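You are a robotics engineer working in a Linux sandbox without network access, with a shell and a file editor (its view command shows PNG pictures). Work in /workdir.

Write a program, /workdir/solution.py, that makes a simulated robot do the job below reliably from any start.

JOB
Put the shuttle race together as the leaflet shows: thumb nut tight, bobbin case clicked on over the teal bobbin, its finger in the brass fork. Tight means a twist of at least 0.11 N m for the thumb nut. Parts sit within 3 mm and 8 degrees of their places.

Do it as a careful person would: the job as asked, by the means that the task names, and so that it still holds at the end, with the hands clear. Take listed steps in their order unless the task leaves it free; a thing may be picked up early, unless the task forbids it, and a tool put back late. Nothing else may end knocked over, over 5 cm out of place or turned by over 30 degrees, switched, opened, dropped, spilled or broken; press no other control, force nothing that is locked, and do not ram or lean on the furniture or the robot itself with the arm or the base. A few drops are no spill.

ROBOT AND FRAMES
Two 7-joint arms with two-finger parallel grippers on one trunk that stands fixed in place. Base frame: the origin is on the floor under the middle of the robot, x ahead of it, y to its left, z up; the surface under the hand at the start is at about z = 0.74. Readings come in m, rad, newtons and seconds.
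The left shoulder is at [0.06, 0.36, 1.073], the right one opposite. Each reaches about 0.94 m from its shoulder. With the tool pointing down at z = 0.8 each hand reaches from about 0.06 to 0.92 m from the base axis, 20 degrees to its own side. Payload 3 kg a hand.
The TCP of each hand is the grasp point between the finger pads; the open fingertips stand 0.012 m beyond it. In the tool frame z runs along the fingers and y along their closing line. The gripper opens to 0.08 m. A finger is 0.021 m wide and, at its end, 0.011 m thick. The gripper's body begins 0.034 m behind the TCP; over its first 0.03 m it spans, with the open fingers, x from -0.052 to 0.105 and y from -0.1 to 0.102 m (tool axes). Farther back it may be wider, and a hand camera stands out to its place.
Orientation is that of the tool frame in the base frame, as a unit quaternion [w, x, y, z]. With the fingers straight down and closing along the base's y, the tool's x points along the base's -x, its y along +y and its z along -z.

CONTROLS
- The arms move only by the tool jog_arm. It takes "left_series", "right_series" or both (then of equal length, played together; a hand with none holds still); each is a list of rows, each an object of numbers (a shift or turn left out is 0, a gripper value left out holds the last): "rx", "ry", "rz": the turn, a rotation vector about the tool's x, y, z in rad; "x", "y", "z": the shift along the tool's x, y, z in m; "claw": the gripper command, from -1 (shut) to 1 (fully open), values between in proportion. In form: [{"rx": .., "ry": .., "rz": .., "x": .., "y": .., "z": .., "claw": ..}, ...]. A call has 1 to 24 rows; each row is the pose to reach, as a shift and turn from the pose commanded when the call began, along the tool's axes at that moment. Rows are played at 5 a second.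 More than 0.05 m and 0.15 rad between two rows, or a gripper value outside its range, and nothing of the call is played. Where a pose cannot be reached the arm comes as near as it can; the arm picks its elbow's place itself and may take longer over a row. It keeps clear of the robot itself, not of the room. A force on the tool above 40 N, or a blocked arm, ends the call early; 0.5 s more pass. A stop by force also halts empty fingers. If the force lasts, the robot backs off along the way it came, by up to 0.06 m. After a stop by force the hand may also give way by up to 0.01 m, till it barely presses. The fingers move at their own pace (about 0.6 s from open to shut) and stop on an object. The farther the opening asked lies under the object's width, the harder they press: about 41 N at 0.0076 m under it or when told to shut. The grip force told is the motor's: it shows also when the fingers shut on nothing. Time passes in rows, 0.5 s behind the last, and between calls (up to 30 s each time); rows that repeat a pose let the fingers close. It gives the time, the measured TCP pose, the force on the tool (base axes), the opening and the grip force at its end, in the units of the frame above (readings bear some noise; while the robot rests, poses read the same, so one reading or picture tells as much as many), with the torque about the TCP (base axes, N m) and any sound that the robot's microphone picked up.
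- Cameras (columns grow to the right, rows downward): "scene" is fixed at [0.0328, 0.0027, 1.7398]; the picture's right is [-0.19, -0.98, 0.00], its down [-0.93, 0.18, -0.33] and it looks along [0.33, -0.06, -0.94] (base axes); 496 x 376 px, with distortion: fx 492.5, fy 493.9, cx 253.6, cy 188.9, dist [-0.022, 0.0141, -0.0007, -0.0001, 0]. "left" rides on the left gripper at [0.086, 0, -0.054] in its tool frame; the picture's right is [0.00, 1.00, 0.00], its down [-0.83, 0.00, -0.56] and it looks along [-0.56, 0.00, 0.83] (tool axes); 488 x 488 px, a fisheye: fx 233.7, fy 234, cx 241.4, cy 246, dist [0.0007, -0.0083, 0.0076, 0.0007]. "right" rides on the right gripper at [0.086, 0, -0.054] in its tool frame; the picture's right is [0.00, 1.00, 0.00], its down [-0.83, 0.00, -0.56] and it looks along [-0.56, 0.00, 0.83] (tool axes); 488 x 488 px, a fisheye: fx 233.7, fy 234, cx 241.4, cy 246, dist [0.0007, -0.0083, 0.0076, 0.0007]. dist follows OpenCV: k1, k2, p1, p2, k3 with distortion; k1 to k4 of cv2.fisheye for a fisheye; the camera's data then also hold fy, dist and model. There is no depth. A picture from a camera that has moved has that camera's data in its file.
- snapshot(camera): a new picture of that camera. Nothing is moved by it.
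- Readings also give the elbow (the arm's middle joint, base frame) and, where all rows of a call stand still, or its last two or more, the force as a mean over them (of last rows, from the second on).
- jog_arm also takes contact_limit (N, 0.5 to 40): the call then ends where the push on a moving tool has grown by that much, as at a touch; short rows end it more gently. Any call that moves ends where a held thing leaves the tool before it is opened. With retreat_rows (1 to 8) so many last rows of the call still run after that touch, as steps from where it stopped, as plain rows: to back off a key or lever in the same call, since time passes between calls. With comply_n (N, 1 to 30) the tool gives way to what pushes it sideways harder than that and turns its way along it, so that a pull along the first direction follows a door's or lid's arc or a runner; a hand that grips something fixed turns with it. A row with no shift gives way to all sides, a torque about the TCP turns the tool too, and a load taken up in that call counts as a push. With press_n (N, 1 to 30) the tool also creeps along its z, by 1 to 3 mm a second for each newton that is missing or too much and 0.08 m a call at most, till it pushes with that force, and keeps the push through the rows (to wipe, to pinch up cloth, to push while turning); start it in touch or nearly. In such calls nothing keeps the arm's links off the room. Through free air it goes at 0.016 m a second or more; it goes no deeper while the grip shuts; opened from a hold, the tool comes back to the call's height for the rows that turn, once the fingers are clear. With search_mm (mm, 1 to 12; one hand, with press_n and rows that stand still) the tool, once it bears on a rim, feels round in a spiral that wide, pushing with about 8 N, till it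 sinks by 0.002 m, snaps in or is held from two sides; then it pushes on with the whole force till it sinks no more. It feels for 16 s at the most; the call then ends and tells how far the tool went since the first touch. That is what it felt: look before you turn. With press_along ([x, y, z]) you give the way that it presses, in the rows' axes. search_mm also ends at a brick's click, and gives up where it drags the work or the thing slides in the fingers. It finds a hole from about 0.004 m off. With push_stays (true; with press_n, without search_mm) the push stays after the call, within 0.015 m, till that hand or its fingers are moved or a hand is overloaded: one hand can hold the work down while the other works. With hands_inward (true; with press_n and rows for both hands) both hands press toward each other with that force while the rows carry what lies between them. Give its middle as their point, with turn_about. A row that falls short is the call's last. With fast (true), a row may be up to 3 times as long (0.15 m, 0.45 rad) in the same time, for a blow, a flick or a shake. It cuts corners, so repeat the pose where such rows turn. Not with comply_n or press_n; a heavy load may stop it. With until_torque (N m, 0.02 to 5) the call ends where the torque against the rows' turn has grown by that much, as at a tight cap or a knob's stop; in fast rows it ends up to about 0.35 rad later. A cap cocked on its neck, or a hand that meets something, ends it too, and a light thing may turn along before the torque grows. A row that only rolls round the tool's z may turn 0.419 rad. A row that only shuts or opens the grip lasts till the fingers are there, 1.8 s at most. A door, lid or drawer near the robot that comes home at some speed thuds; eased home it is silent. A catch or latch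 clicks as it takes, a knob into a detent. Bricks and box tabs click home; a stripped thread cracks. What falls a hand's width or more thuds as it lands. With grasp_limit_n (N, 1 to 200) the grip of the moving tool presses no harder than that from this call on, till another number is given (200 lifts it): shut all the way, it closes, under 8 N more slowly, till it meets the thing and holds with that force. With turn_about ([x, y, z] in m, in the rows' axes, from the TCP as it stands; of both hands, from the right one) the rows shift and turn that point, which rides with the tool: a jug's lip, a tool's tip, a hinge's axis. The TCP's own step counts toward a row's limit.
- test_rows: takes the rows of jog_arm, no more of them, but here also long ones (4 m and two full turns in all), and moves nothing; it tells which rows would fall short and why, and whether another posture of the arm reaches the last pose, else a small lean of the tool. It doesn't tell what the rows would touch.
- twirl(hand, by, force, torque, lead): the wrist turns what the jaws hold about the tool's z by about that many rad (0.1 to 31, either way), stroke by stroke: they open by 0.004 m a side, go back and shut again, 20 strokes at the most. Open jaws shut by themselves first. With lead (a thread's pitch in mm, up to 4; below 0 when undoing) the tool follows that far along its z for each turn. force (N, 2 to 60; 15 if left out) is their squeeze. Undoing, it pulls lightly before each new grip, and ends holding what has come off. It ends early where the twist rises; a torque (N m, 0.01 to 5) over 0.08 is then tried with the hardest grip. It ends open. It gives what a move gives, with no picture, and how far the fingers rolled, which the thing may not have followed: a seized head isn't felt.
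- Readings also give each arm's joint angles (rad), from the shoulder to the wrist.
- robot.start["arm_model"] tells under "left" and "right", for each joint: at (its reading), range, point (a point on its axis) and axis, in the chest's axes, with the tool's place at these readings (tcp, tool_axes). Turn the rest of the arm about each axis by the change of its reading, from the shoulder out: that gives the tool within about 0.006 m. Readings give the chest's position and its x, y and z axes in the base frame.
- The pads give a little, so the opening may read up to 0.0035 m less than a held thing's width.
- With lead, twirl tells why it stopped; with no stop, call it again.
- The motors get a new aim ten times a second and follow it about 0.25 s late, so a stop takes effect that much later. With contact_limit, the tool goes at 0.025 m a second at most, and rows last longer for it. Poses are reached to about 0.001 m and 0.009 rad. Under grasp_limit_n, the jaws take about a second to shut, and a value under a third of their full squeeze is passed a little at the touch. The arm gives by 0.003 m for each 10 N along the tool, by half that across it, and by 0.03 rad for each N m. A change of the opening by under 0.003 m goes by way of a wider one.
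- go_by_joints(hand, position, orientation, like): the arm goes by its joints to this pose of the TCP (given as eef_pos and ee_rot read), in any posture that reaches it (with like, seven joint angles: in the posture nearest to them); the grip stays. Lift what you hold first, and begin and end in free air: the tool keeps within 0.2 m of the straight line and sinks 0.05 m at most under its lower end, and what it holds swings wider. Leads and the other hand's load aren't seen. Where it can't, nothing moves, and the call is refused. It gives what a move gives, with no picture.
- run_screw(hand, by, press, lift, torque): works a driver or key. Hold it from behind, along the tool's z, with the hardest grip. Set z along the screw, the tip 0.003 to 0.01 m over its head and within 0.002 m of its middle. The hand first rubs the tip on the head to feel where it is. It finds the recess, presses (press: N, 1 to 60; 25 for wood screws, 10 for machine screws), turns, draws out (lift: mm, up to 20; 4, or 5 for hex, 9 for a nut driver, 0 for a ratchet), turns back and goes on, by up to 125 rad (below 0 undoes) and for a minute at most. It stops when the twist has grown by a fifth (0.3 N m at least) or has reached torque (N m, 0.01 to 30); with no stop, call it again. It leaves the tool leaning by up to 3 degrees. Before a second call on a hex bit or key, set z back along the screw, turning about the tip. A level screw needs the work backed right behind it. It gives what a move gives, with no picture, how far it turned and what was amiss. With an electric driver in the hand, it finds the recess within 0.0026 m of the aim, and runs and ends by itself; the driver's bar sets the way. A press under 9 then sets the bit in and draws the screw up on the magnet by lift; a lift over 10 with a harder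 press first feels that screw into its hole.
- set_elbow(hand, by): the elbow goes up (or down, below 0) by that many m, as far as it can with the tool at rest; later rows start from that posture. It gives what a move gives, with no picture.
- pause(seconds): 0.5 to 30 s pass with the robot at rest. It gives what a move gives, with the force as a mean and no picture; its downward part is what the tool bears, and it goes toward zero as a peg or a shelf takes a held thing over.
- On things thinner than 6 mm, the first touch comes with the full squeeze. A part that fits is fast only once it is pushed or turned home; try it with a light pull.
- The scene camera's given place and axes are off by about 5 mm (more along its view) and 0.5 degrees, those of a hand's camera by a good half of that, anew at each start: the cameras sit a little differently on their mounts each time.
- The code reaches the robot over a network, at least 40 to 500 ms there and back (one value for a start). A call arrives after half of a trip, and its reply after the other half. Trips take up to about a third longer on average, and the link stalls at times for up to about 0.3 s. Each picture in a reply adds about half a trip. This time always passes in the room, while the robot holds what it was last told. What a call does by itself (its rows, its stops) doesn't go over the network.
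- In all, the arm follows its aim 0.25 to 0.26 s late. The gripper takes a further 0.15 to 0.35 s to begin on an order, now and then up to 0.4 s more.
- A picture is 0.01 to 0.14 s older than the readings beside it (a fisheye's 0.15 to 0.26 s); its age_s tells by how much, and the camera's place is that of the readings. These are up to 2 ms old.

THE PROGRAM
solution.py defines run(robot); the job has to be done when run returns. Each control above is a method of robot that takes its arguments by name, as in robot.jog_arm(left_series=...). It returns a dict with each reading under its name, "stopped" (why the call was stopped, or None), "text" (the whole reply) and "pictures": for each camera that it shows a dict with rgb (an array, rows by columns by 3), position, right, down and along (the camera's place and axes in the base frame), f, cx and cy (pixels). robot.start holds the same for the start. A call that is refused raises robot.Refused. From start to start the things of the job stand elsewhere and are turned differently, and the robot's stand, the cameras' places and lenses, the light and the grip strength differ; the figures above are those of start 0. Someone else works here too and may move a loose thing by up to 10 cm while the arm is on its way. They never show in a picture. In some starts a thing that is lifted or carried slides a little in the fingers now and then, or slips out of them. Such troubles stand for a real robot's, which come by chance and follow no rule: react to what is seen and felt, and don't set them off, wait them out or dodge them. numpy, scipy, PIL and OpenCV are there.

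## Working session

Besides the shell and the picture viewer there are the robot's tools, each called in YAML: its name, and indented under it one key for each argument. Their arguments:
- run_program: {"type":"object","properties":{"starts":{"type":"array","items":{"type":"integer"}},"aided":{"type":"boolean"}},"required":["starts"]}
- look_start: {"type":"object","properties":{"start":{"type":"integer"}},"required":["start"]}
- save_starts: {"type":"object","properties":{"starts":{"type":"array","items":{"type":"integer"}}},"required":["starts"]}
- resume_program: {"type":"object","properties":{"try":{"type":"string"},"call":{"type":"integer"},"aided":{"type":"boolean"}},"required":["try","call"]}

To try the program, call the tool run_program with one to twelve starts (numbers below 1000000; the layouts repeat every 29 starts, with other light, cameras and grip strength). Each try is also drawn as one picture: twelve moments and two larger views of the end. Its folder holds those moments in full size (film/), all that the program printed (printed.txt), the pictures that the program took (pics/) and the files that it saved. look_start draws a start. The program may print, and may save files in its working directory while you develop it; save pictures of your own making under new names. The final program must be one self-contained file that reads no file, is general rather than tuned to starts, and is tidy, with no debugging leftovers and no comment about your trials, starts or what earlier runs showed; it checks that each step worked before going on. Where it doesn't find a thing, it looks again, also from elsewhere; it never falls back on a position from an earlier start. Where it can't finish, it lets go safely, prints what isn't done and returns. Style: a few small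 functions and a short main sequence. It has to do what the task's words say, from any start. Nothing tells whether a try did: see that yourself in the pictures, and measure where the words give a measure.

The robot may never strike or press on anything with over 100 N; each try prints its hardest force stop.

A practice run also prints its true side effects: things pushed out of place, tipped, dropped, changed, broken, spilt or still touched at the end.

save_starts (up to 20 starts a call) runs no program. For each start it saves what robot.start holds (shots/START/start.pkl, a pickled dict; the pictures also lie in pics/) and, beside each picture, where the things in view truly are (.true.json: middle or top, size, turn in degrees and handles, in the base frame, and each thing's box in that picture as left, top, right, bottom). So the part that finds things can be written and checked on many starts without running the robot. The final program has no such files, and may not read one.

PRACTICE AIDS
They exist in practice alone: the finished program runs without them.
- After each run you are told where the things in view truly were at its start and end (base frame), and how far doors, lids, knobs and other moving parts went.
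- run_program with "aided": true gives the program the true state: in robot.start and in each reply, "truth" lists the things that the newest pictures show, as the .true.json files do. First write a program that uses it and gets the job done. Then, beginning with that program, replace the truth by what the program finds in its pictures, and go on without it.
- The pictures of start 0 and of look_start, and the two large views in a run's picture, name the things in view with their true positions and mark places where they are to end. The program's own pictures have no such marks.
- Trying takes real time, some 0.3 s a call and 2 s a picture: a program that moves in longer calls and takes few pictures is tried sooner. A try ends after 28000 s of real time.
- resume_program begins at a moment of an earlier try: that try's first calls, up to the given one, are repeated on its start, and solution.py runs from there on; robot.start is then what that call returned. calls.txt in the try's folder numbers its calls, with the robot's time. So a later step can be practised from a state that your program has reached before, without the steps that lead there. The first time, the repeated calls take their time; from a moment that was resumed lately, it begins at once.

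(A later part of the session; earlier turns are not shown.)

```bash
cd /workdir && cat dev/c3_search.py dev/c4_hand.py
```

```text
# ---------------------------------------------------------------- finding things

def level_grid(middle, half, cell):
    x, y = np.meshgrid(*(m + np.arange(-h, h + 0.1, cell) for m, h in zip(middle, half)), indexing='ij')
    return np.stack([x, y, 0 * x + TABLE], -1)


def disc(radius):
    return cv2.getStructuringElement(cv2.MORPH_ELLIPSE, (2 * radius + 1,) * 2)


def template(shape, rest, cell):
    """The level edges of a shape lying in this way, seen from above: places, directions and heights."""
    edge = visible_edges(shape, rest, np.array([0, 0, 400]))
    points, tangents = apply(rest, edge[:, :3]), edge[:, 3:] @ rest[:3, :3].T
    level = np.flatnonzero(abs(tangents[:, 2]) < 0.6)
    level = level[::max(round(cell), len(level) // 90)]
    return points[level] @ [1, 1j, 0], np.angle(tangents[level] @ [1, 1j, 0]), 2 * np.round(points[level, 2] / 2)


def edge_maps(view, points, mask):
    """How distinct the picture's edges within a mask are on a grid of points, for each of eight directions."""
    pixels = view.pixels(points)
    dx, dy = np.gradient(cv2.GaussianBlur(sample(view.light, pixels), (0, 0), 0.7), axis=(0, 1))
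    edges = ((dy - 1j * dx) ** 2).sum(-1)
    edges *= sample(mask, pixels) * view.shows(pixels, FINGERS_ROW) / (abs(edges) + 0.03 ** 2)
    return [(edges * np.exp(-1j * np.pi * k / 4)).real.astype(np.float32) for k in range(8)]


def sightings(view, bench, name, rests=(np.eye(4),), near=None):
    """The places at which a picture may show a thing, as (score, pose), the best first."""
    shape, far = bench.shapes[name], view.eye[2] - TABLE
    size = norm(creases(shape)[:, :2], axis=1).max() + 5
    cell = far / 125 * max(1, size / 30) ** 0.5
    middle, half = (view.eye + 0.35 * far * view.given[:3, 2], 0.75 * far) if near is None else (near[:3, 3], 35)
    grid, rim = level_grid(middle[:2], [half + size] * 2, cell), int(size / cell) + 1
    grid[..., 2] = bench.floor + bench.ground[bench.cells(grid)] * (name in SEATS)
    mask = cv2.dilate(cv2.morphologyEx(view.coloured(name), cv2.MORPH_OPEN, np.ones((2, 2))), disc(3)) * view.fresh
    maps = lru_cache(None)(lambda z: edge_maps(view, grid + [0, 0, z], mask))
    spots, found = grid[rim:-rim, rim:-rim], []
    for rest in rests:
        places, directions, heights = template(shape, rest, cell)
        count = 1 if name in ROUND and lean(rest) == 0 else int(4 * abs(places).max() / cell)
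        scores = np.zeros((count, *spots.shape[:2]), np.float32)
        for score, turn in zip(scores, np.arange(count) * 2 * np.pi / count):
            cells = np.round(places * np.exp(1j * turn) / cell) + rim * (1 + 1j)
            for at, k, z in zip(cells, np.round((directions + turn) * 8 / np.pi).astype(int) % 8, heights):
                score += maps(z)[k][int(at.real):, int(at.imag):][:len(score), :len(score)]
        best = scores.max(0) * bench.open[bench.cells(spots)] / len(places)
        for i, j in np.argwhere((best > 0.2) & (best == cv2.dilate(best, disc(int(8 / cell))))):
            found.append((best[i, j], pose(*spots[i, j], rz=360 * scores[:, i, j].argmax() / count) @ rest))
    return sorted(found, key=lambda sighting: -sighting[0])


def spots_seen(views, bench, name, taken=()):
    """The sightings of a thing in pictures from afar, one for each place, the best first."""
    found = [(score * min(1, view.sharpness(T[:3, 3]) / 0.3), T)
             for view in views for score, T in sightings(view, bench, name)]
    spots = []
    for score, T in sorted(found, key=lambda sighting: -sighting[0]):
        if all(apart(T, other) > 18 for other in [*taken, *(spot for _, spot in spots)]):
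            spots.append((score, T))
    return spots[:8]


class Bench:
    """What stands on the table, and maps of its height in cells of 1 mm."""

    CORNER, SIZE = np.array([200, -700]), (804, 1304)

    def __init__(self):
        self.shapes, self.poses, self.floor, self.bumps = dict(SHAPES), {}, TABLE, np.zeros((0, 3))
        self.tall, self.open = np.zeros(self.SIZE, np.float32), np.ones(self.SIZE, np.float32)
        self.redraw()

    def cells(self, points):
        index = np.clip(np.round(points[..., :2] - self.CORNER), 0, np.array(self.SIZE) - 1).astype(int)
        return index[..., 0], index[..., 1]

    def read(self, heights, points):
        return self.floor + heights[self.cells(points)]

    def heights(self, names):
        heights = np.zeros(self.SIZE, np.float32)
        for name in set(names) & set(self.poses):
            points = apply(self.poses[name], lattice(self.shapes[name]))
            np.maximum.at(heights, self.cells(points), points[:, 2] + 0.5 - self.floor)
        return cv2.morphologyEx(heights, cv2.MORPH_CLOSE, np.ones((3, 3)))

    def redraw(self):
        """solid: tray and race. ground: the same without rims and pins. near, wide: everything, with margins."""
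        self.solid, things = self.heights(('tray', 'race')), self.heights(self.poses)
        self.ground = cv2.morphologyEx(self.solid, cv2.MORPH_OPEN, np.ones((17, 17)))
        np.maximum.at(things, self.cells(self.bumps), self.bumps[:, 2] - self.floor)
        self.near = np.maximum(self.tall, sum(cv2.dilate(things, disc(margin)) for margin in (1, 2, 4)) / 3)
        self.wide = np.maximum(self.tall, cv2.dilate(things, np.ones((45, 45))))

    def bump(self, points):
        """Notes that something unknown stopped these points of the hand."""
        self.bumps = np.vstack([self.bumps, points[points[:, 2] < points[:, 2].min() + 5]])
        self.redraw()

    def overlap(self, points):
        return np.maximum(self.read(self.near, points) - points[:, 2], 0).sum()

    def map_tall_things(self, views):
        """Any large patch that hides the table is taken to rise steeply from its front edge on.
        tall: that height. open: where a part may lie. room: how far the table is bare all round."""
        grid = level_grid((600, -50), (400, 650), 4)
        weights = [view.sharpness(grid) for view in views]
        votes = sum(weight * sample(view.coloured('table'), view.pixels(grid)) for view, weight in zip(views, weights))
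        bare = ndimage.binary_opening(votes > sum(weights) / 2, disc(3))
        bare |= self.read(cv2.dilate(self.heights(['tray']), np.ones((31, 31))), grid) > self.floor
        labels, _ = ndimage.label(bare)
        bare = labels == np.bincount(labels[bare]).argmax()
        hidden = ndimage.binary_opening(~bare & (bare.cumsum(0) + ~bare.any(0) > 0), np.ones((11, 11)))
        labels, _ = ndimage.label(hidden)
        hidden &= np.bincount(labels.ravel())[labels] > 1200
        rows = np.arange(len(grid))[:, None]
        tall = np.minimum(1.7 * 4 * (rows - np.maximum.accumulate(rows * ~hidden)), 270)
        on_table = np.roll(bare.cumsum(0) > 0, -11, 0) & (tall < 60)
        self.tall, self.open, self.room = (np.kron(cells, np.ones((4, 4))).astype(np.float32) for cells in (
            cv2.dilate(tall, np.ones((7, 11))), on_table, 4 * ndimage.distance_transform_edt(bare)))
        self.redraw()

    def take_stock(self, views):
        """Where the loose parts seem to lie, no two in one place."""
        names = [name for name in SEATS if seated(name)[0] not in self.shapes['race']]
        on_race = [self.poses['race'] @ pose(x, y) for x in range(-50, 51, 20) for y in range(-30, 31, 20)]
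        choices = [spots_seen(views, self, name, on_race)[:4] + [(0, None)] for name in names]

        def merit(choice):
            places = [T for _, T in choice if T is not None]
            return sum(score for score, _ in choice) - sum(apart(A, B) < 18 for A, B in product(places, places) if A is not B)

        for name, (_, T) in zip(names, max(product(*choices), key=merit)):
            if T is not None:
                self.poses[name] = T
        self.redraw()

    def resting(self, name, T):
        """The pose in which a part would come to rest on the tray or the race if let down from this one."""
        points = apply(T, creases(SHAPES[name])[:, :3])
        middle = apply(T, lattice(SHAPES[name]).mean(0))
        rise = np.c_[np.ones(len(points)), points[:, :2] - middle[:2]]
        z, a, b = linprog([1, 0, 0], -rise, points[:, 2] - self.read(self.solid, points),
                          bounds=[(None, None), (-0.4, 0.4), (-0.4, 0.4)]).x
        return pose(*middle + [0, 0, z], np.degrees(b), -np.degrees(a)) @ pose(*-middle) @ T


def learn_table_tint(views):
    grid = level_grid((520, 0), (70, 450), 6)
    views[0].hand.table_tint = np.median(np.vstack(
        [sample(view.tint, view.pixels(grid))[view.sharpness(grid) > 0.03] for view in views]), 0)


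# ---------------------------------------------------------------- hands

class Trouble(Exception):
    """A step did not work."""


TIP = 12                             # the fingertips stand this far beyond the TCP
CAMERA = np.array([86.0, 0, -54])    # in the tool frame
BODY = np.array([(x, y, z) for x, z in ((-52, -44), (-30, -34), (0, -34), (35, -34)) for y in np.linspace(-102, 102, 13)]
                + [(x, y, z) for x, z in ((60, -34), (85, -44), (106, -56)) for y in (-25, 0, 25)])


def hull(opening):
    """Points on the underside of the hand, in the tool frame."""
    tips = [(x, side * (opening / 2 + y), z) for x in (-10, -5, 0, 5, 10) for side in (-1, 1)
            for y, z in ((0, TIP), (4, TIP), (8, TIP), (12, TIP), (18, -6))]
    return np.vstack([BODY, tips])


def fingers(opening):
    return tuple(box(-9, 9, y, y + 14.5, -34, TIP) for y in (opening / 2, -opening / 2 - 14.5))


class Hand:
    """An arm, the pose it was last told (aim), the pose it has (at), and the part it holds at pose hold."""

    def __init__(self, robot, side):
        self.robot, self.side = robot, side
        self.shoulder = np.array([60, 360 if side == 'left' else -360])
        self.mount, self.part, self.hold, self.heard = np.eye(4), None, None, ''
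        self.read(robot.start)
        self.aim = self.at

    def read(self, reply):
        w, x, y, z = reply[self.side + '_ee_rot']
        self.at = pose(*1000 * np.array(reply[self.side + '_eef_pos']),
                       *Rotation.from_quat([x, y, z, w]).as_rotvec(degrees=True))
        self.width = 1000 * reply[self.side + '_gripper_width']
        self.stopped = reply.get('stopped')
        self.heard += str(reply.get('heard', ''))
        CLOCK[:] = reply.get('time_s', 0), reply  # DEV
        if reply.get('heard'): log('  heard', reply['heard'])  # DEV

    def rest(self):
        """Waits till the arm stands still."""
        for _ in range(5):
            before = self.at
            self.read(self.robot.pause(seconds=0.5))
            if norm((self.at - before)[:3, 3]) < 0.3:
                break

    def look(self):
        self.rest()
        drift = numbers(inv(self.aim) @ self.at)
        self.aim = self.aim @ pose(*drift * (1 if norm(drift) > 1.3 else 0.3))
        view = View(self.robot.snapshot(camera=self.side)['pictures'][self.side], self)
        keep(view, aim=self.aim)  # DEV
        return view

    def bodies(self):
        """What the hand itself hides from its camera."""
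        return [(fingers(self.width), self.at)] + ([(SHAPES[self.part], self.at @ self.hold)] if self.part else [])

    def jog(self, goals, opening=None, **options):
        """One call through these poses. Tells whether it got to the last."""
        rows = []
        for goal in goals:
            step = numbers(inv(self.aim) @ goal)
            rows.append(dict(zip(('x', 'y', 'z', 'rx', 'ry', 'rz'), [*step[:3] / 1000, *np.radians(step[3:])])))
            if opening is not None:
                rows[-1]['claw'] = min(opening, 80) / 40 - 1
        try:
            self.read(self.robot.jog_arm(**{self.side + '_series': rows}, **options))
        except self.robot.Refused as refusal:
            raise Trouble(refusal)
        if not self.stopped and norm((goals[-1] - self.at)[:3, 3]) > 10:
            self.rest()
        arrived = not self.stopped and norm((goals[-1] - self.at)[:3, 3]) < 10
        if self.stopped and 'on the row' in self.stopped:
            way = (goals[-1] - self.aim)[:3, 3]
            self.aim = pose(*way * (way @ (self.at - goals[-1])[:3, 3]) / max(way @ way, 1e-6)) @ goals[-1]
        else:
            self.aim = goals[-1] if arrived else self.at
        if not arrived and 'on the row' not in str(self.stopped) and 'torque grew' not in str(self.stopped): log('  jog', str(self.stopped)[:110], numbers(inv(goals[-1]) @ self.at), options)  # DEV
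        return arrived

    def follow(self, path, opening=None, **options):
        return all(self.jog(path[first:first + 24], opening, **options) for first in range(0, len(path), 24))

    def move(self, goal, opening=None, step=30, **options):
        """Straight to a pose nearby."""
        change = numbers(inv(self.aim) @ goal)
        count = int(max(norm(change[:3]) / step, norm(change[3:]) / 7)) + 1
        return self.follow([self.aim @ pose(*change * (i + 1) / count) for i in range(count)], opening, **options)

    def grip(self, opening, **options):
        self.jog([self.aim] * 3, opening, **options)

    def roll(self, T):
        """How far the wrist is turned at this pose from the middle of its range."""
        x, y = T[:2, 3] - self.shoulder
        return wrap(np.degrees(np.arctan2(-T[0, 1], T[1, 1]) - np.arctan2(y, x)))

    def strain(self, T):
        """The cost of a pose near the ends of the arm's reach or of the wrist's range."""
        far, roll = norm(apply(T, np.array([0, 0, -250]))[:2] - self.shoulder), abs(self.roll(T))
        return (max(far - 740, 0) ** 2 / 200 + max(270 - far, 0) ** 2 / 200 + max(roll - 130, 0) ** 2 / 20 + roll / 200)

    def travel(self, goal, bench, opening=None):
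        """Up, across above everything on the way, and down. The wrist turns the way that stays in its range."""
        start, shift = self.aim, (goal - self.aim)[:3, 3]
        bearings = [np.degrees(np.arctan2(*(T[:2, 3] - self.shoulder)[::-1])) for T in (start, goal)]
        turn = self.roll(goal) - self.roll(start) + bearings[1] - bearings[0]
        tilt = numbers(inv(pose(rz=turn) @ start) @ goal)[3:]
        path = []
        for part in np.linspace(0, 1, int(max(norm(shift[:2]) / 36, (abs(turn) + norm(tilt)) / 8)) + 2):
            path.append(pose(rz=turn * part) @ start @ pose(0, 0, 0, *tilt * part))
            out = start[:2, 3] + shift[:2] * part - self.shoulder
            path[-1][:3, 3] = *self.shoulder + out * max(1, 280 / norm(out)), start[2, 3]
        body = np.vstack([hull(self.width), hull(opening or self.width)]
                         + ([apply(self.hold, creases(SHAPES[self.part])[::8, :3])] if self.part else []))
        points = np.vstack([apply(T, body) for T in path])
        rise = max(0, shift[2], (bench.read(bench.wide, points) - points[:, 2]).max() + 10)
        path = [pose(z=rise) @ T for T in path]
        up, down = ([T + (near - T) * part for part in np.linspace(0, 1, int(norm((near - T)[:3, 3]) / 35) + 2)[:-1]]
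                    for T, near in ((start, path[0]), (goal, path[-1])))
        if not self.follow(up[1:] + path + down[::-1], opening):
            raise Trouble(self.stopped or 'the hand did not get where it was sent')
```

```bash
cd /workdir && cat dev/c5_look.py dev/c6_steps.py
```

```text
# ---------------------------------------------------------------- looking

FLAT = (4, 4, 0.05, 0.05, 0.05, 9)    # how far a thing that stands on level ground may be from where it seems to be
ASKEW = (4, 4, 5, 8, 8, 9)
SURVEY = [(520, 340, 1080, 0), (520, 110, 1080, 0), (320, 110, 970, 10), (320, 340, 970, 10)]


def survey(left, right, bench):
    """Eight pictures of the whole table. The left hand is parked afterwards."""
    views = []
    poses = {hand: [pose(x, y * side, z, ry=tilt) @ DOWN @ pose(*-CAMERA) for x, y, z, tilt in SURVEY]
             for hand, side in ((left, 1), (right, -1))}
    right.travel(poses[right][0], bench, 80)
    for hand in left, right:
        for T in poses[hand]:
            hand.travel(T, bench, 80)
            views.append(hand.look())
        learn_table_tint(views[-4:])
        if hand is left:
            left.travel(pose(370, 540, 1100) @ DOWN, bench)
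    return views


def look_at(hand, bench, spot, ahead=65, height=125, rolls=range(-150, 151, 10)):
    """A picture with the spot at this x of the tool and so far under the camera, or as near to that as there is room."""
    bearing = np.degrees(np.arctan2(*(spot[:2, 3] - hand.shoulder)[::-1]))

    def cost(T):
        turn = abs(hand.roll(T) - hand.roll(hand.aim))
        return hand.strain(T) + bench.overlap(apply(pose(z=-10) @ T, hull(80))) + turn / 100 + T[2, 3] / 10

    goal = min((pose(*spot[:2, 3], bench.floor + height + higher, rz=bearing + roll) @ DOWN @ pose(-ahead, 0, -CAMERA[2])
                for roll in rolls for higher in (0, 25, 50, 90)), key=cost)
    hand.travel(goal, bench, None if hand.part else 80)
    return hand.look()


def follow_up(view, bench):
    """Corrects the poses of tray and race from a close picture. Tells whether the race was seen at its place."""
    seen = set()
    for name, reach in ('tray', 190), ('race', 130):
        if norm(bench.poses[name][:2, 3] - view.eye[:2]) < reach:
            T, support = fit([view], bench.shapes[name], bench.poses[name], FLAT, view.hand.bodies())
            log('   follow', name, support, numbers(inv(bench.poses[name]) @ T)[[0, 1, 5]], err(name, T))  # DEV
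            if support > 0.25:
                bench.poses[name] = T
                seen.add(name)
    if 'race' in seen:
        view.ignore(bench.shapes['race'], bench.poses['race'], view.hand.bodies())
    bench.redraw()
    return 'race' in seen


def race_in(view, bench):
    """The race as a picture from above shows it, at whatever height it seems to be."""
    found = sightings(view, bench, 'race')
    if not found:
        return None, 0
    starts = [found[0][1] @ pose(z=z, rz=turn) for z in (-6, 0, 6) for turn in (0, 180)]
    return best_fit([view], bench.shapes['race'], starts, (4, 4, 4, 0.5, 0.5, 9))


def calibrate(hand, bench, spot):
    """Finds the race, and how the camera sits on the hand, from pictures on three sides. Tells whether they agree."""
    hand.mount, views, seen = np.eye(4), [], []
    for roll in -110, 0, 110:
        views.append(look_at(hand, bench, spot, 75, 135, range(roll - 30, roll + 31, 10)))
        spot, support = race_in(views[-1], bench)
        log('race', support, err('race', spot))  # DEV
        if support < 0.3:
            return False
        seen.append(spot[:3, 3] - [0, 0, TABLE])
        bench.poses['race'] = spot
        bench.redraw()
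    x, y, *shift = np.linalg.lstsq(np.vstack([np.c_[np.eye(3, 2), -view.given[:3, :3]] for view in views]),
                                   np.concatenate(seen), rcond=None)[0]
    hand.mount = pose(*shift)
    views.append(look_at(hand, bench, spot, 0, 135))
    race, _ = best_fit(views, SHAPES['race'], [pose(x, y, TABLE, rz=heading(spot) + turn) for turn in (0, 180)], FLAT)
    for _ in range(2):
        race, support = fit(views, SHAPES['race'], race, FLAT, reaches=(4, 3, 3, 2, 2, 1.5, 1.5), with_mount=True)
    log('mount', np.array(shift), numbers(hand.mount), support, err('race', race))  # DEV
    bench.poses['race'] = race
    return support > 0.35 and norm(shift) < 15


def touch_race(hand, bench):
    """Feels the height of the race's rim with the shut fingers, and corrects the camera's height by it."""
    rim = bench.poses['race'] @ pose(0, -20, 27 + TIP, rz=heading(inv(bench.poses['race']) @ hand.aim @ DOWN)) @ DOWN
    hand.travel(pose(z=28) @ rim, bench, 0)
    view = hand.look()
    if not follow_up(view, bench) or not hand.move(pose(z=6) @ rim, step=5, contact_limit=3):
        return False
    touched = not hand.move(pose(z=-5) @ rim, step=1, contact_limit=3)
    hand.rest()
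    higher = hand.at[2, 3] - rim[2, 3]
    hand.move(pose(z=28) @ rim)
    log('touch', touched, higher)  # DEV
    if touched:
        hand.mount = inv(view.given) @ pose(z=higher) @ view.given @ hand.mount
        bench.floor += higher
        for name in bench.poses:
            bench.poses[name] = pose(z=higher) @ bench.poses[name]
    return touched


def find_tray(views, bench):
    starts = [T @ pose(rz=turn) for _, T in spots_seen(views, bench, 'tray')[:4] for turn in (0, 180)]
    if not starts:
        raise Trouble('the tray is not to be seen')
    bench.poses['tray'], support = best_fit(views, SHAPES['tray'], starts, (9, 9, 0.05, 0.05, 0.05, 9))
    log('tray', support, err('tray', bench.poses['tray']))  # DEV


def get_bearings(left, right, bench):
    """Maps the table, finds the race and the parts, and calibrates the right hand's camera."""
    for _ in range(3):
        views = survey(left, right, bench)
        find_tray(views, bench)
        bench.map_tall_things(views)
        for _, spot in spots_seen(views, bench, 'race')[:1] * 2:
            if calibrate(right, bench, bench.poses.get('race', spot)) and touch_race(right, bench):
                find_tray(views[4:], bench)
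                bench.map_tall_things(views)
                bench.take_stock(views)
                log('stock', *[(k, err(k, bench.poses[k])[:2]) for k in SEATS if k in bench.poses])  # DEV
                return
        bench.poses.pop('race', None)
    raise Trouble('the race is not to be seen')


# The ways in which a part can lie other than upright: how far it is tipped, and how it is turned about its axis.
TIPPED = {'bobbin': [(90, 0)], 'nut': [(93, 0), (180, 0)], 'ring': [], 'hook': [(187, 0), (110, 180)],
          'case': [(90, 0), (90, 115), (90, -115), (180, 0)]}


def poses_near(views, bench, name, T):
    """Fits a part to the pictures as it was sighted, upside down, and as it would rest there."""
    shape, others = SHAPES[name], [(bench.shapes['race'], bench.poses['race'])]
    starts = [T] + [T @ pose(rz=180)] * (name == 'ring')
    if lean(T) < 30 and name != 'bobbin':
        starts += [start @ lying(name, 180, 180, centred=False) for start in starts]
    results = [fit(views, shape, start, FLAT, others) for start in starts if lean(start) < 30]
    for start in starts:
        rest = bench.resting(name, start)
        if lean(start) > 30 or norm(numbers(inv(start) @ rest)) > 2.5:
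            results += [(found, support - 0.03) for found, support in (fit(views, shape, rest, ASKEW, others),)]
    return results


def inspect(hand, bench, name, spot):
    """The pose of a part near this spot, from a picture from above and one from aside; None if it is not there."""
    views = [look_at(hand, bench, spot)]
    follow_up(views[0], bench)
    if not sightings(views[0], bench, name, near=spot):
        return None
    views.append(look_at(hand, bench, spot, 10, 120))
    follow_up(views[1], bench)
    results = [(None, 0)]
    for rests in [np.eye(4)], [lying(name, *way) for way in TIPPED[name]]:
        for _, T in sightings(views[0], bench, name, rests, spot)[:1 + 2 * len(rests)]:
            results += poses_near(views, bench, name, T)
        T, support = max(results, key=lambda result: result[1])
        log('inspect', name, [(round(s, 2), round(lean(R))) for R, s in sorted(results[1:], key=lambda r: -r[1])[:5]], err(name, T))  # DEV
        if support > 0.45:
            break
    if support < 0.35:
        return None
    if name in ROUND or lean(T) > 30:
        return T
    return best_fit(views, SHAPES[name], [T @ pose(rz=turn) for turn in (-7, 0, 7)], ASKEW if lean(T) > 1 else FLAT)[0]


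def likely_spots(left, hand, bench, name):
    """Where to look for a part: where it was last seen, then round about there, then all over the table."""
    if name in bench.poses:
        last = bench.poses.pop(name)
        yield last
        view = look_at(hand, bench, last, 0, 260)
        follow_up(view, bench)
        yield from (T for _, T in spots_seen([view], bench, name)[:3])
    for _ in range(2):
        yield from (T for _, T in spots_seen(survey(left, hand, bench), bench, name)[:5])


def locate(left, hand, bench, name):
    for spot in likely_spots(left, hand, bench, name):
        T = inspect(hand, bench, name, spot)
        if T is not None:
            bench.redraw()
            bench.poses[name] = T
            log('located', name, err(name, T))  # DEV
            return T
    raise Trouble(f'the {name} is not to be seen')


def watch_race(hand, bench):
    """A picture from where the hand is, if the race is still under it. Else finds the race again and gives None."""
    view = hand.look()
    if follow_up(view, bench):
        return view
    for height in 220, 320:
        race, support = race_in(look_at(hand, bench, bench.poses['race'], 30, height), bench)
        if support > 0.2:
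            race, support = race_in(look_at(hand, bench, race, 75, 140), bench)
            log('race anew', support, err('race', race))  # DEV
            if support > 0.3:
                bench.poses['race'] = pose(*race[:2, 3], bench.floor, rz=heading(race))
                bench.redraw()
                return None
    raise Trouble('the race is not to be seen')


# ---------------------------------------------------------------- picking and placing

def grips(name):
    """The grips on an upright part: TCP pose in the part's frame, width, cost, and whether it fits at the seat."""
    def grip(turn, x, y, tips, width, cost, fits=True):
        return [(pose(rz=turn) @ pose(x, y, tips + TIP, rz=flip) @ DOWN, width, cost, fits) for flip in (0, 180)]

    if name == 'hook':
        ways = [grip(turn, x, 6.1, tips, 17.4, abs(turn) / 20 + abs(x) + tips - 6.5)
                for turn in range(-35, 36, 7) for x in (0, -4, 4) for tips in (6.5, 10)]
        ways += [grip(90 + turn, 4.5, 0, 6.5, 28.2, 6 + abs(turn) / 10) for turn in (-10, 0, 10)]
    elif name == 'ring':
        ways = [grip(90, x, 0, 5.2, 13.8, abs(x - 24.8)) for x in (24.8, 21)]
        ways += [grip(turn, 0, 0, 1.2, 53.8, 4 + abs(turn) / 20) for turn in range(-45, 46, 15)]
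    elif name == 'case':
        ways = [grip(90 + turn, x, 0, tips, 24.6, abs(x) + tips - 8, abs(turn) == 40)
                for turn in range(-40, 41, 10) for x in (0, -4, 4) for tips in (8, 11.5)]
    else:
        width, depths = {'bobbin': (20.2, (3, 6.5)), 'nut': (19.4, (3.5, 6.5, 11.5))}[name]
        ways = [grip(turn, x, 0, tips, width, abs(x) + tips - depths[0])
                for turn in range(0, 180, 10) for x in (0, -4, 4, -7, 7) for tips in depths]
    return [way for pair in ways for way in pair]


def seat_cost(hand, bench, T):
    return hand.strain(T) + bench.overlap(apply(T, BODY))


def choose_grip(hand, bench, name, T):
    """The best grip, its width, and whether the part can go to its seat in it."""
    ways, seat = grips(name), bench.poses['race'] @ SEATS[name]
    here = np.array([cost + hand.strain(T @ G) + bench.overlap(apply(T @ G, hull(width + 8))) for G, width, cost, _ in ways])
    there = np.array([0 if name in ROUND else seat_cost(hand, bench, seat @ G) if fits else np.inf for G, _, _, fits in ways])
    there -= there.min()
    best = (here + np.minimum(there, 20)).argmin()
    log('grip', name, numbers(ways[best][0] @ DOWN)[[0, 1, 2, 5]], ways[best][1], 'cost', here[best], there[best], 'roll', hand.roll(T @ ways[best][0]))  # DEV
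    return *ways[best][:2], there[best] < 20


def pick(hand, bench, name, T, G, width):
    """Grips a part gently, so that it is not flung if it slips, and lifts it a little."""
    hand.travel(T @ G @ pose(z=-24), bench, width + 8)
    view = hand.look()
    follow_up(view, bench)
    seen, support = fit([view], SHAPES[name], T, (2, 2, 0.3, 0.5, 0.5, 3), hand.bodies())
    log('hover', name, support, numbers(inv(T) @ seen))  # DEV
    if support < 0.2:
        raise Trouble(f'the {name} is no longer there')
    hand.move(T @ G, step=2, contact_limit=4)
    short = -apply(inv(T @ G), hand.at[:3, 3])[2]
    if short > 3:
        bench.bump(apply(hand.at, hull(width + 8)[len(BODY):]))
        raise Trouble(f'a finger met something beside the {name}')
    hand.grip(width - 4.2)
    hand.rest()
    hand.part, hand.hold, hand.span = name, inv(hand.at) @ T, width
    hand.hold[1, 3] = inv(G)[1, 3]
    del bench.poses[name]
    bench.redraw()
    log('gripped', name, 'short', short, 'width', hand.width, width, CLOCK[1]['right_gripper_force'])  # DEV
    if abs(hand.width - width + 0.7) > 1.6 or not hand.move(pose(z=10) @ hand.aim, step=3, contact_limit=5):
        release(hand, bench)
        raise Trouble(f'the {name} did not come up')


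def holding(hand):
    return hand.part and hand.width > hand.span - 2.6


def release(hand, bench):
    """Opens the fingers, draws them back, and notes where the part should now be."""
    name, T = hand.part, hand.at @ hand.hold
    hand.grip(hand.span + 6)
    hand.part, bench.poses[name] = None, T
    hand.move(hand.aim @ pose(z=-26), step=9)
    bench.redraw()


def free_spot(hand, bench):
    """A bare place on the table near the hand, well away from everything."""
    grid = level_grid((520, -50), (220, 350), 10).reshape(-1, 3)
    cells = bench.cells(grid)
    room = np.minimum(bench.room, ndimage.distance_transform_edt(bench.wide == 0) + 20)[cells]
    clear = ndimage.distance_transform_edt(bench.tall == 0)[cells]
    far = norm(grid[:, :2] - hand.shoulder, axis=1)
    cost = (norm(grid - hand.at[:3, 3], axis=1) / 10 + 2 * np.maximum(75 - room, 0) + np.maximum(120 - clear, 0)
            + np.maximum(abs(far - 490) - 170, 0))
    return pose(*grid[cost.argmin(), :2], bench.floor)


def set_down(hand, bench, goal=None):
    """Lowers the held part onto a free spot, the tool turned as in the goal (else so that the part is level)."""
    spot, tool = free_spot(hand, bench), inv(hand.hold) if goal is None else goal
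    points = apply(tool @ hand.hold, creases(SHAPES[hand.part])[:, :3])
    tool = pose(*-points.mean(0)[:2], -points[:, 2].min()) @ tool
    goal = min((spot @ pose(rz=turn) @ tool for turn in range(0, 360, 10)),
               key=lambda T: seat_cost(hand, bench, T) + abs(hand.roll(T)) / 30)
    hand.travel(pose(z=14) @ goal, bench)
    hand.move(pose(z=-1) @ goal, step=1.5, contact_limit=3)
    release(hand, bench)


def turn_up(hand, bench, name, T):
    raise Trouble('not upright')


def measure_hold(view, hand):
    """Corrects the held part's pose in the hand, where it may have slid down or swung."""
    T = hand.at @ hand.hold
    swings = (0, -10, 10) if hand.part == 'ring' else (0,)
    starts = [hand.at @ pose(z=slid, ry=swing) @ hand.hold for slid in (0, 3.5) for swing in swings]
    seen, support = best_fit([view], SHAPES[hand.part], starts, (0.8, 0.8, 3, 3, 3, 3), hand.bodies()[:1])
    log('in hand', hand.part, support, numbers(inv(T) @ seen), hand.width, err(hand.part, seen))  # DEV
    if not holding(hand):
        raise Trouble(f'the {hand.part} slipped out')
    if support > 0.25:
        hand.hold = inv(hand.at) @ seen


# Heights in the race: where a part begins to meet it, where the part comes to bear, where the fingertips do.
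DEPTHS = {'hook': (28, 21.9, 27), 'bobbin': (39, 23.3, 36.3), 'ring': (42, 27.3, 27), 'nut': (42, 38, 32),
          'case': (39, 23.4, 39.8)}
NUDGES = [(0, 0), (0, 0)] + [(0.9 * np.cos(a), 0.9 * np.sin(a)) for a in np.radians([0, 120, 240, 60, 180, 300])]


def insert(hand, bench):
    """Lowers the held part into the race till it or the fingers bear there. Where it meets an edge it tries again."""
    name = hand.part
    meets, bears, fingertips = DEPTHS[name]
    turns = [pose(rz=turn) for turn in range(0, 360, 10 if name in ROUND else 360)]

    def tool(height, x=0, y=0):
        return bench.poses['race'] @ pose(x, y, height - SEATS[name][2, 3]) @ SEATS[name] @ turn @ inv(hand.hold)

    for nudge in NUDGES:
        turn = min(turns, key=lambda turn: seat_cost(hand, bench, bench.poses['race'] @ SEATS[name] @ turn @ inv(hand.hold))
                   + abs(heading(inv(hand.aim @ hand.hold) @ bench.poses['race'] @ turn)) / 100)
        hand.travel(tool(max(meets + 10, 50)), bench)
        view = watch_race(hand, bench)
        if view is None:
            continue
        measure_hold(view, hand)
        hand.move(tool(meets + 3, *nudge), step=5, contact_limit=3)
        hand.move(tool(bears - 2, *nudge), step=1, contact_limit=3)
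        hand.rest()
        at = inv(bench.poses['race']) @ hand.at
        above = min((at @ hand.hold)[2, 3] - bears, at[2, 3] - TIP - fingertips)
        log('insert', name, np.array(nudge), 'above', above, 'base', numbers(at @ hand.hold), 'tips', at[2, 3] - TIP, tell(name))  # DEV
        if not holding(hand):
            raise Trouble(f'the {name} slipped out')
        if above < 1.3:
            return release(hand, bench)
    raise Trouble(f'the {name} does not go in')


def check_seat(hand, bench, name):
    """Looks whether a part sits at its seat."""
    view = watch_race(hand, bench) or look_at(hand, bench, bench.poses['race'], 0, 130)
    seat, others = bench.poses['race'] @ SEATS[name], [(bench.shapes['race'], bench.poses['race'])] + hand.bodies()
    T, support = best_fit([view], SHAPES[name], [pose(z=z) @ seat for z in (0, 3, 7)], (0.6, 0.6, 2, 3, 3, 6), others)
    off = numbers(inv(seat) @ T)
    log('check', name, support, off, tell(name))  # DEV
    if support < 0.25 or abs(off[2]) > 2.3 or lean(T) > 5 or (name not in ROUND and abs(off[5]) > 6):
        raise Trouble(f'the {name} does not sit right')


# ---------------------------------------------------------------- fastening

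def tighten(hand, bench):
    """Turns the nut on in strokes till it stops three strokes in a row with more than the twist asked for."""
    nut = bench.poses['race'] @ SEATS['nut']
    bearing = np.degrees(np.arctan2(*(nut[:2, 3] - hand.shoulder)[::-1]))

    def tool(roll, turned):
        return pose(*nut[:2, 3], nut[2, 3] + max(12.5 - 0.8 * turned / 360, 7) + TIP, rz=bearing + roll) @ DOWN

    rolls = np.arange(130, -131, -10)
    costs = np.array([bench.overlap(apply(tool(roll, 1800), BODY)) for roll in rolls])
    labels, _ = ndimage.label(costs <= np.sort(costs)[5])
    rolls = rolls[labels == np.bincount(labels[labels > 0]).argmax()][:25]
    hand.travel(pose(z=15) @ tool(rolls[0], 0), bench, 27)
    turned, stops = 0, 0
    while turned < 3600:
        hand.move(tool(rolls[0], turned), step=5, contact_limit=8)
        hand.grip(0, grasp_limit_n=23)
        hand.jog([tool(roll, turned + rolls[0] - roll) for roll in rolls[2::2]], until_torque=0.14)
        stroke, stopped = rolls[0] - hand.roll(hand.at), 'torque' in (hand.stopped or '')
        log('stroke', stroke, stopped, hand.width, CLOCK[1]['right_gripper_force'], CLOCK[1]['right_torque'], numbers(inv(nut) @ hand.at)[:3])  # DEV
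        turned, stops = turned + max(stroke, 20), (stops + 1) * stopped
        hand.grip(27, grasp_limit_n=200)
        if stops == 3:
            hand.move(pose(z=26) @ hand.aim)
            return
        hand.follow([tool(roll, turned) for roll in np.arange(hand.roll(hand.aim), rolls[0], 20)[1:]])
    raise Trouble('the nut does not get tight')


def click_on(hand, bench):
    """Presses the case down with the shut fingers till it snaps on."""
    check_seat(hand, bench, 'case')
    top = bench.poses['race'] @ SEATS['case'] @ pose(z=18.4 + TIP, rz=heading(inv(bench.poses['race']) @ hand.aim @ DOWN)) @ DOWN
    hand.move(pose(z=14) @ top, 0)
    hand.grip(0)
    hand.move(pose(z=5) @ top, step=3, contact_limit=4)
    for force in 8, 18:
        hand.move(pose(z=-7) @ top, step=0.7, contact_limit=force)
        log('press', force, hand.at[2, 3] - top[2, 3], hand.heard, tell('case'))  # DEV
        if 'snap' in hand.heard:
            break
    hand.move(pose(z=26) @ top)
    if 'snap' not in hand.heard:
        raise Trouble('the case does not click on')


# ---------------------------------------------------------------- the job

def let_go(hand, bench):
    """After trouble: puts down what the hand still holds, and gets the fingers clear."""
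    if holding(hand):
        set_down(hand, bench)
    elif hand.part:
        release(hand, bench)
    else:
        hand.move(hand.aim @ pose(z=-24))


def fit_part(left, hand, bench, name):
    """Finds a part, brings it to its seat and makes it fast. After any trouble it begins again with a fresh look."""
    for _ in range(8):
        T = locate(left, hand, bench, name)
        try:
            if lean(T) > 30:
                turn_up(hand, bench, name, T)
                continue
            G, width, fits = choose_grip(hand, bench, name, T)
            pick(hand, bench, name, T, G, width)
            if not fits:
                set_down(hand, bench)
                continue
            hand.heard = ''
            insert(hand, bench)
            if name == 'nut':
                tighten(hand, bench)
            elif name == 'case':
                click_on(hand, bench)
            else:
                check_seat(hand, bench, name)
            del bench.poses[name]
            bench.shapes['race'] += seated(name)
            bench.redraw()
            return
        except Trouble as trouble:
            print(f'Trying again: {trouble}.')
            let_go(hand, bench)
    raise Trouble(f'the {name} would not go on')


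def run(robot):
    robot = Spy(robot)  # DEV
    left, right, bench = Hand(robot, 'left'), Hand(robot, 'right'), Bench()
    to_do = list(SEATS)
    try:
        get_bearings(left, right, bench)
        while to_do:
            fit_part(left, right, bench, to_do[0])
            to_do.pop(0)
        print('The shuttle race is together.')
    except Trouble as trouble:
        print(f'Gave up: {trouble}. Not fitted: {", ".join(to_do)}.')
    with suppress(Trouble):
        let_go(right, bench)
        right.travel(pose(z=120) @ right.aim, bench)
    report()  # DEV
```

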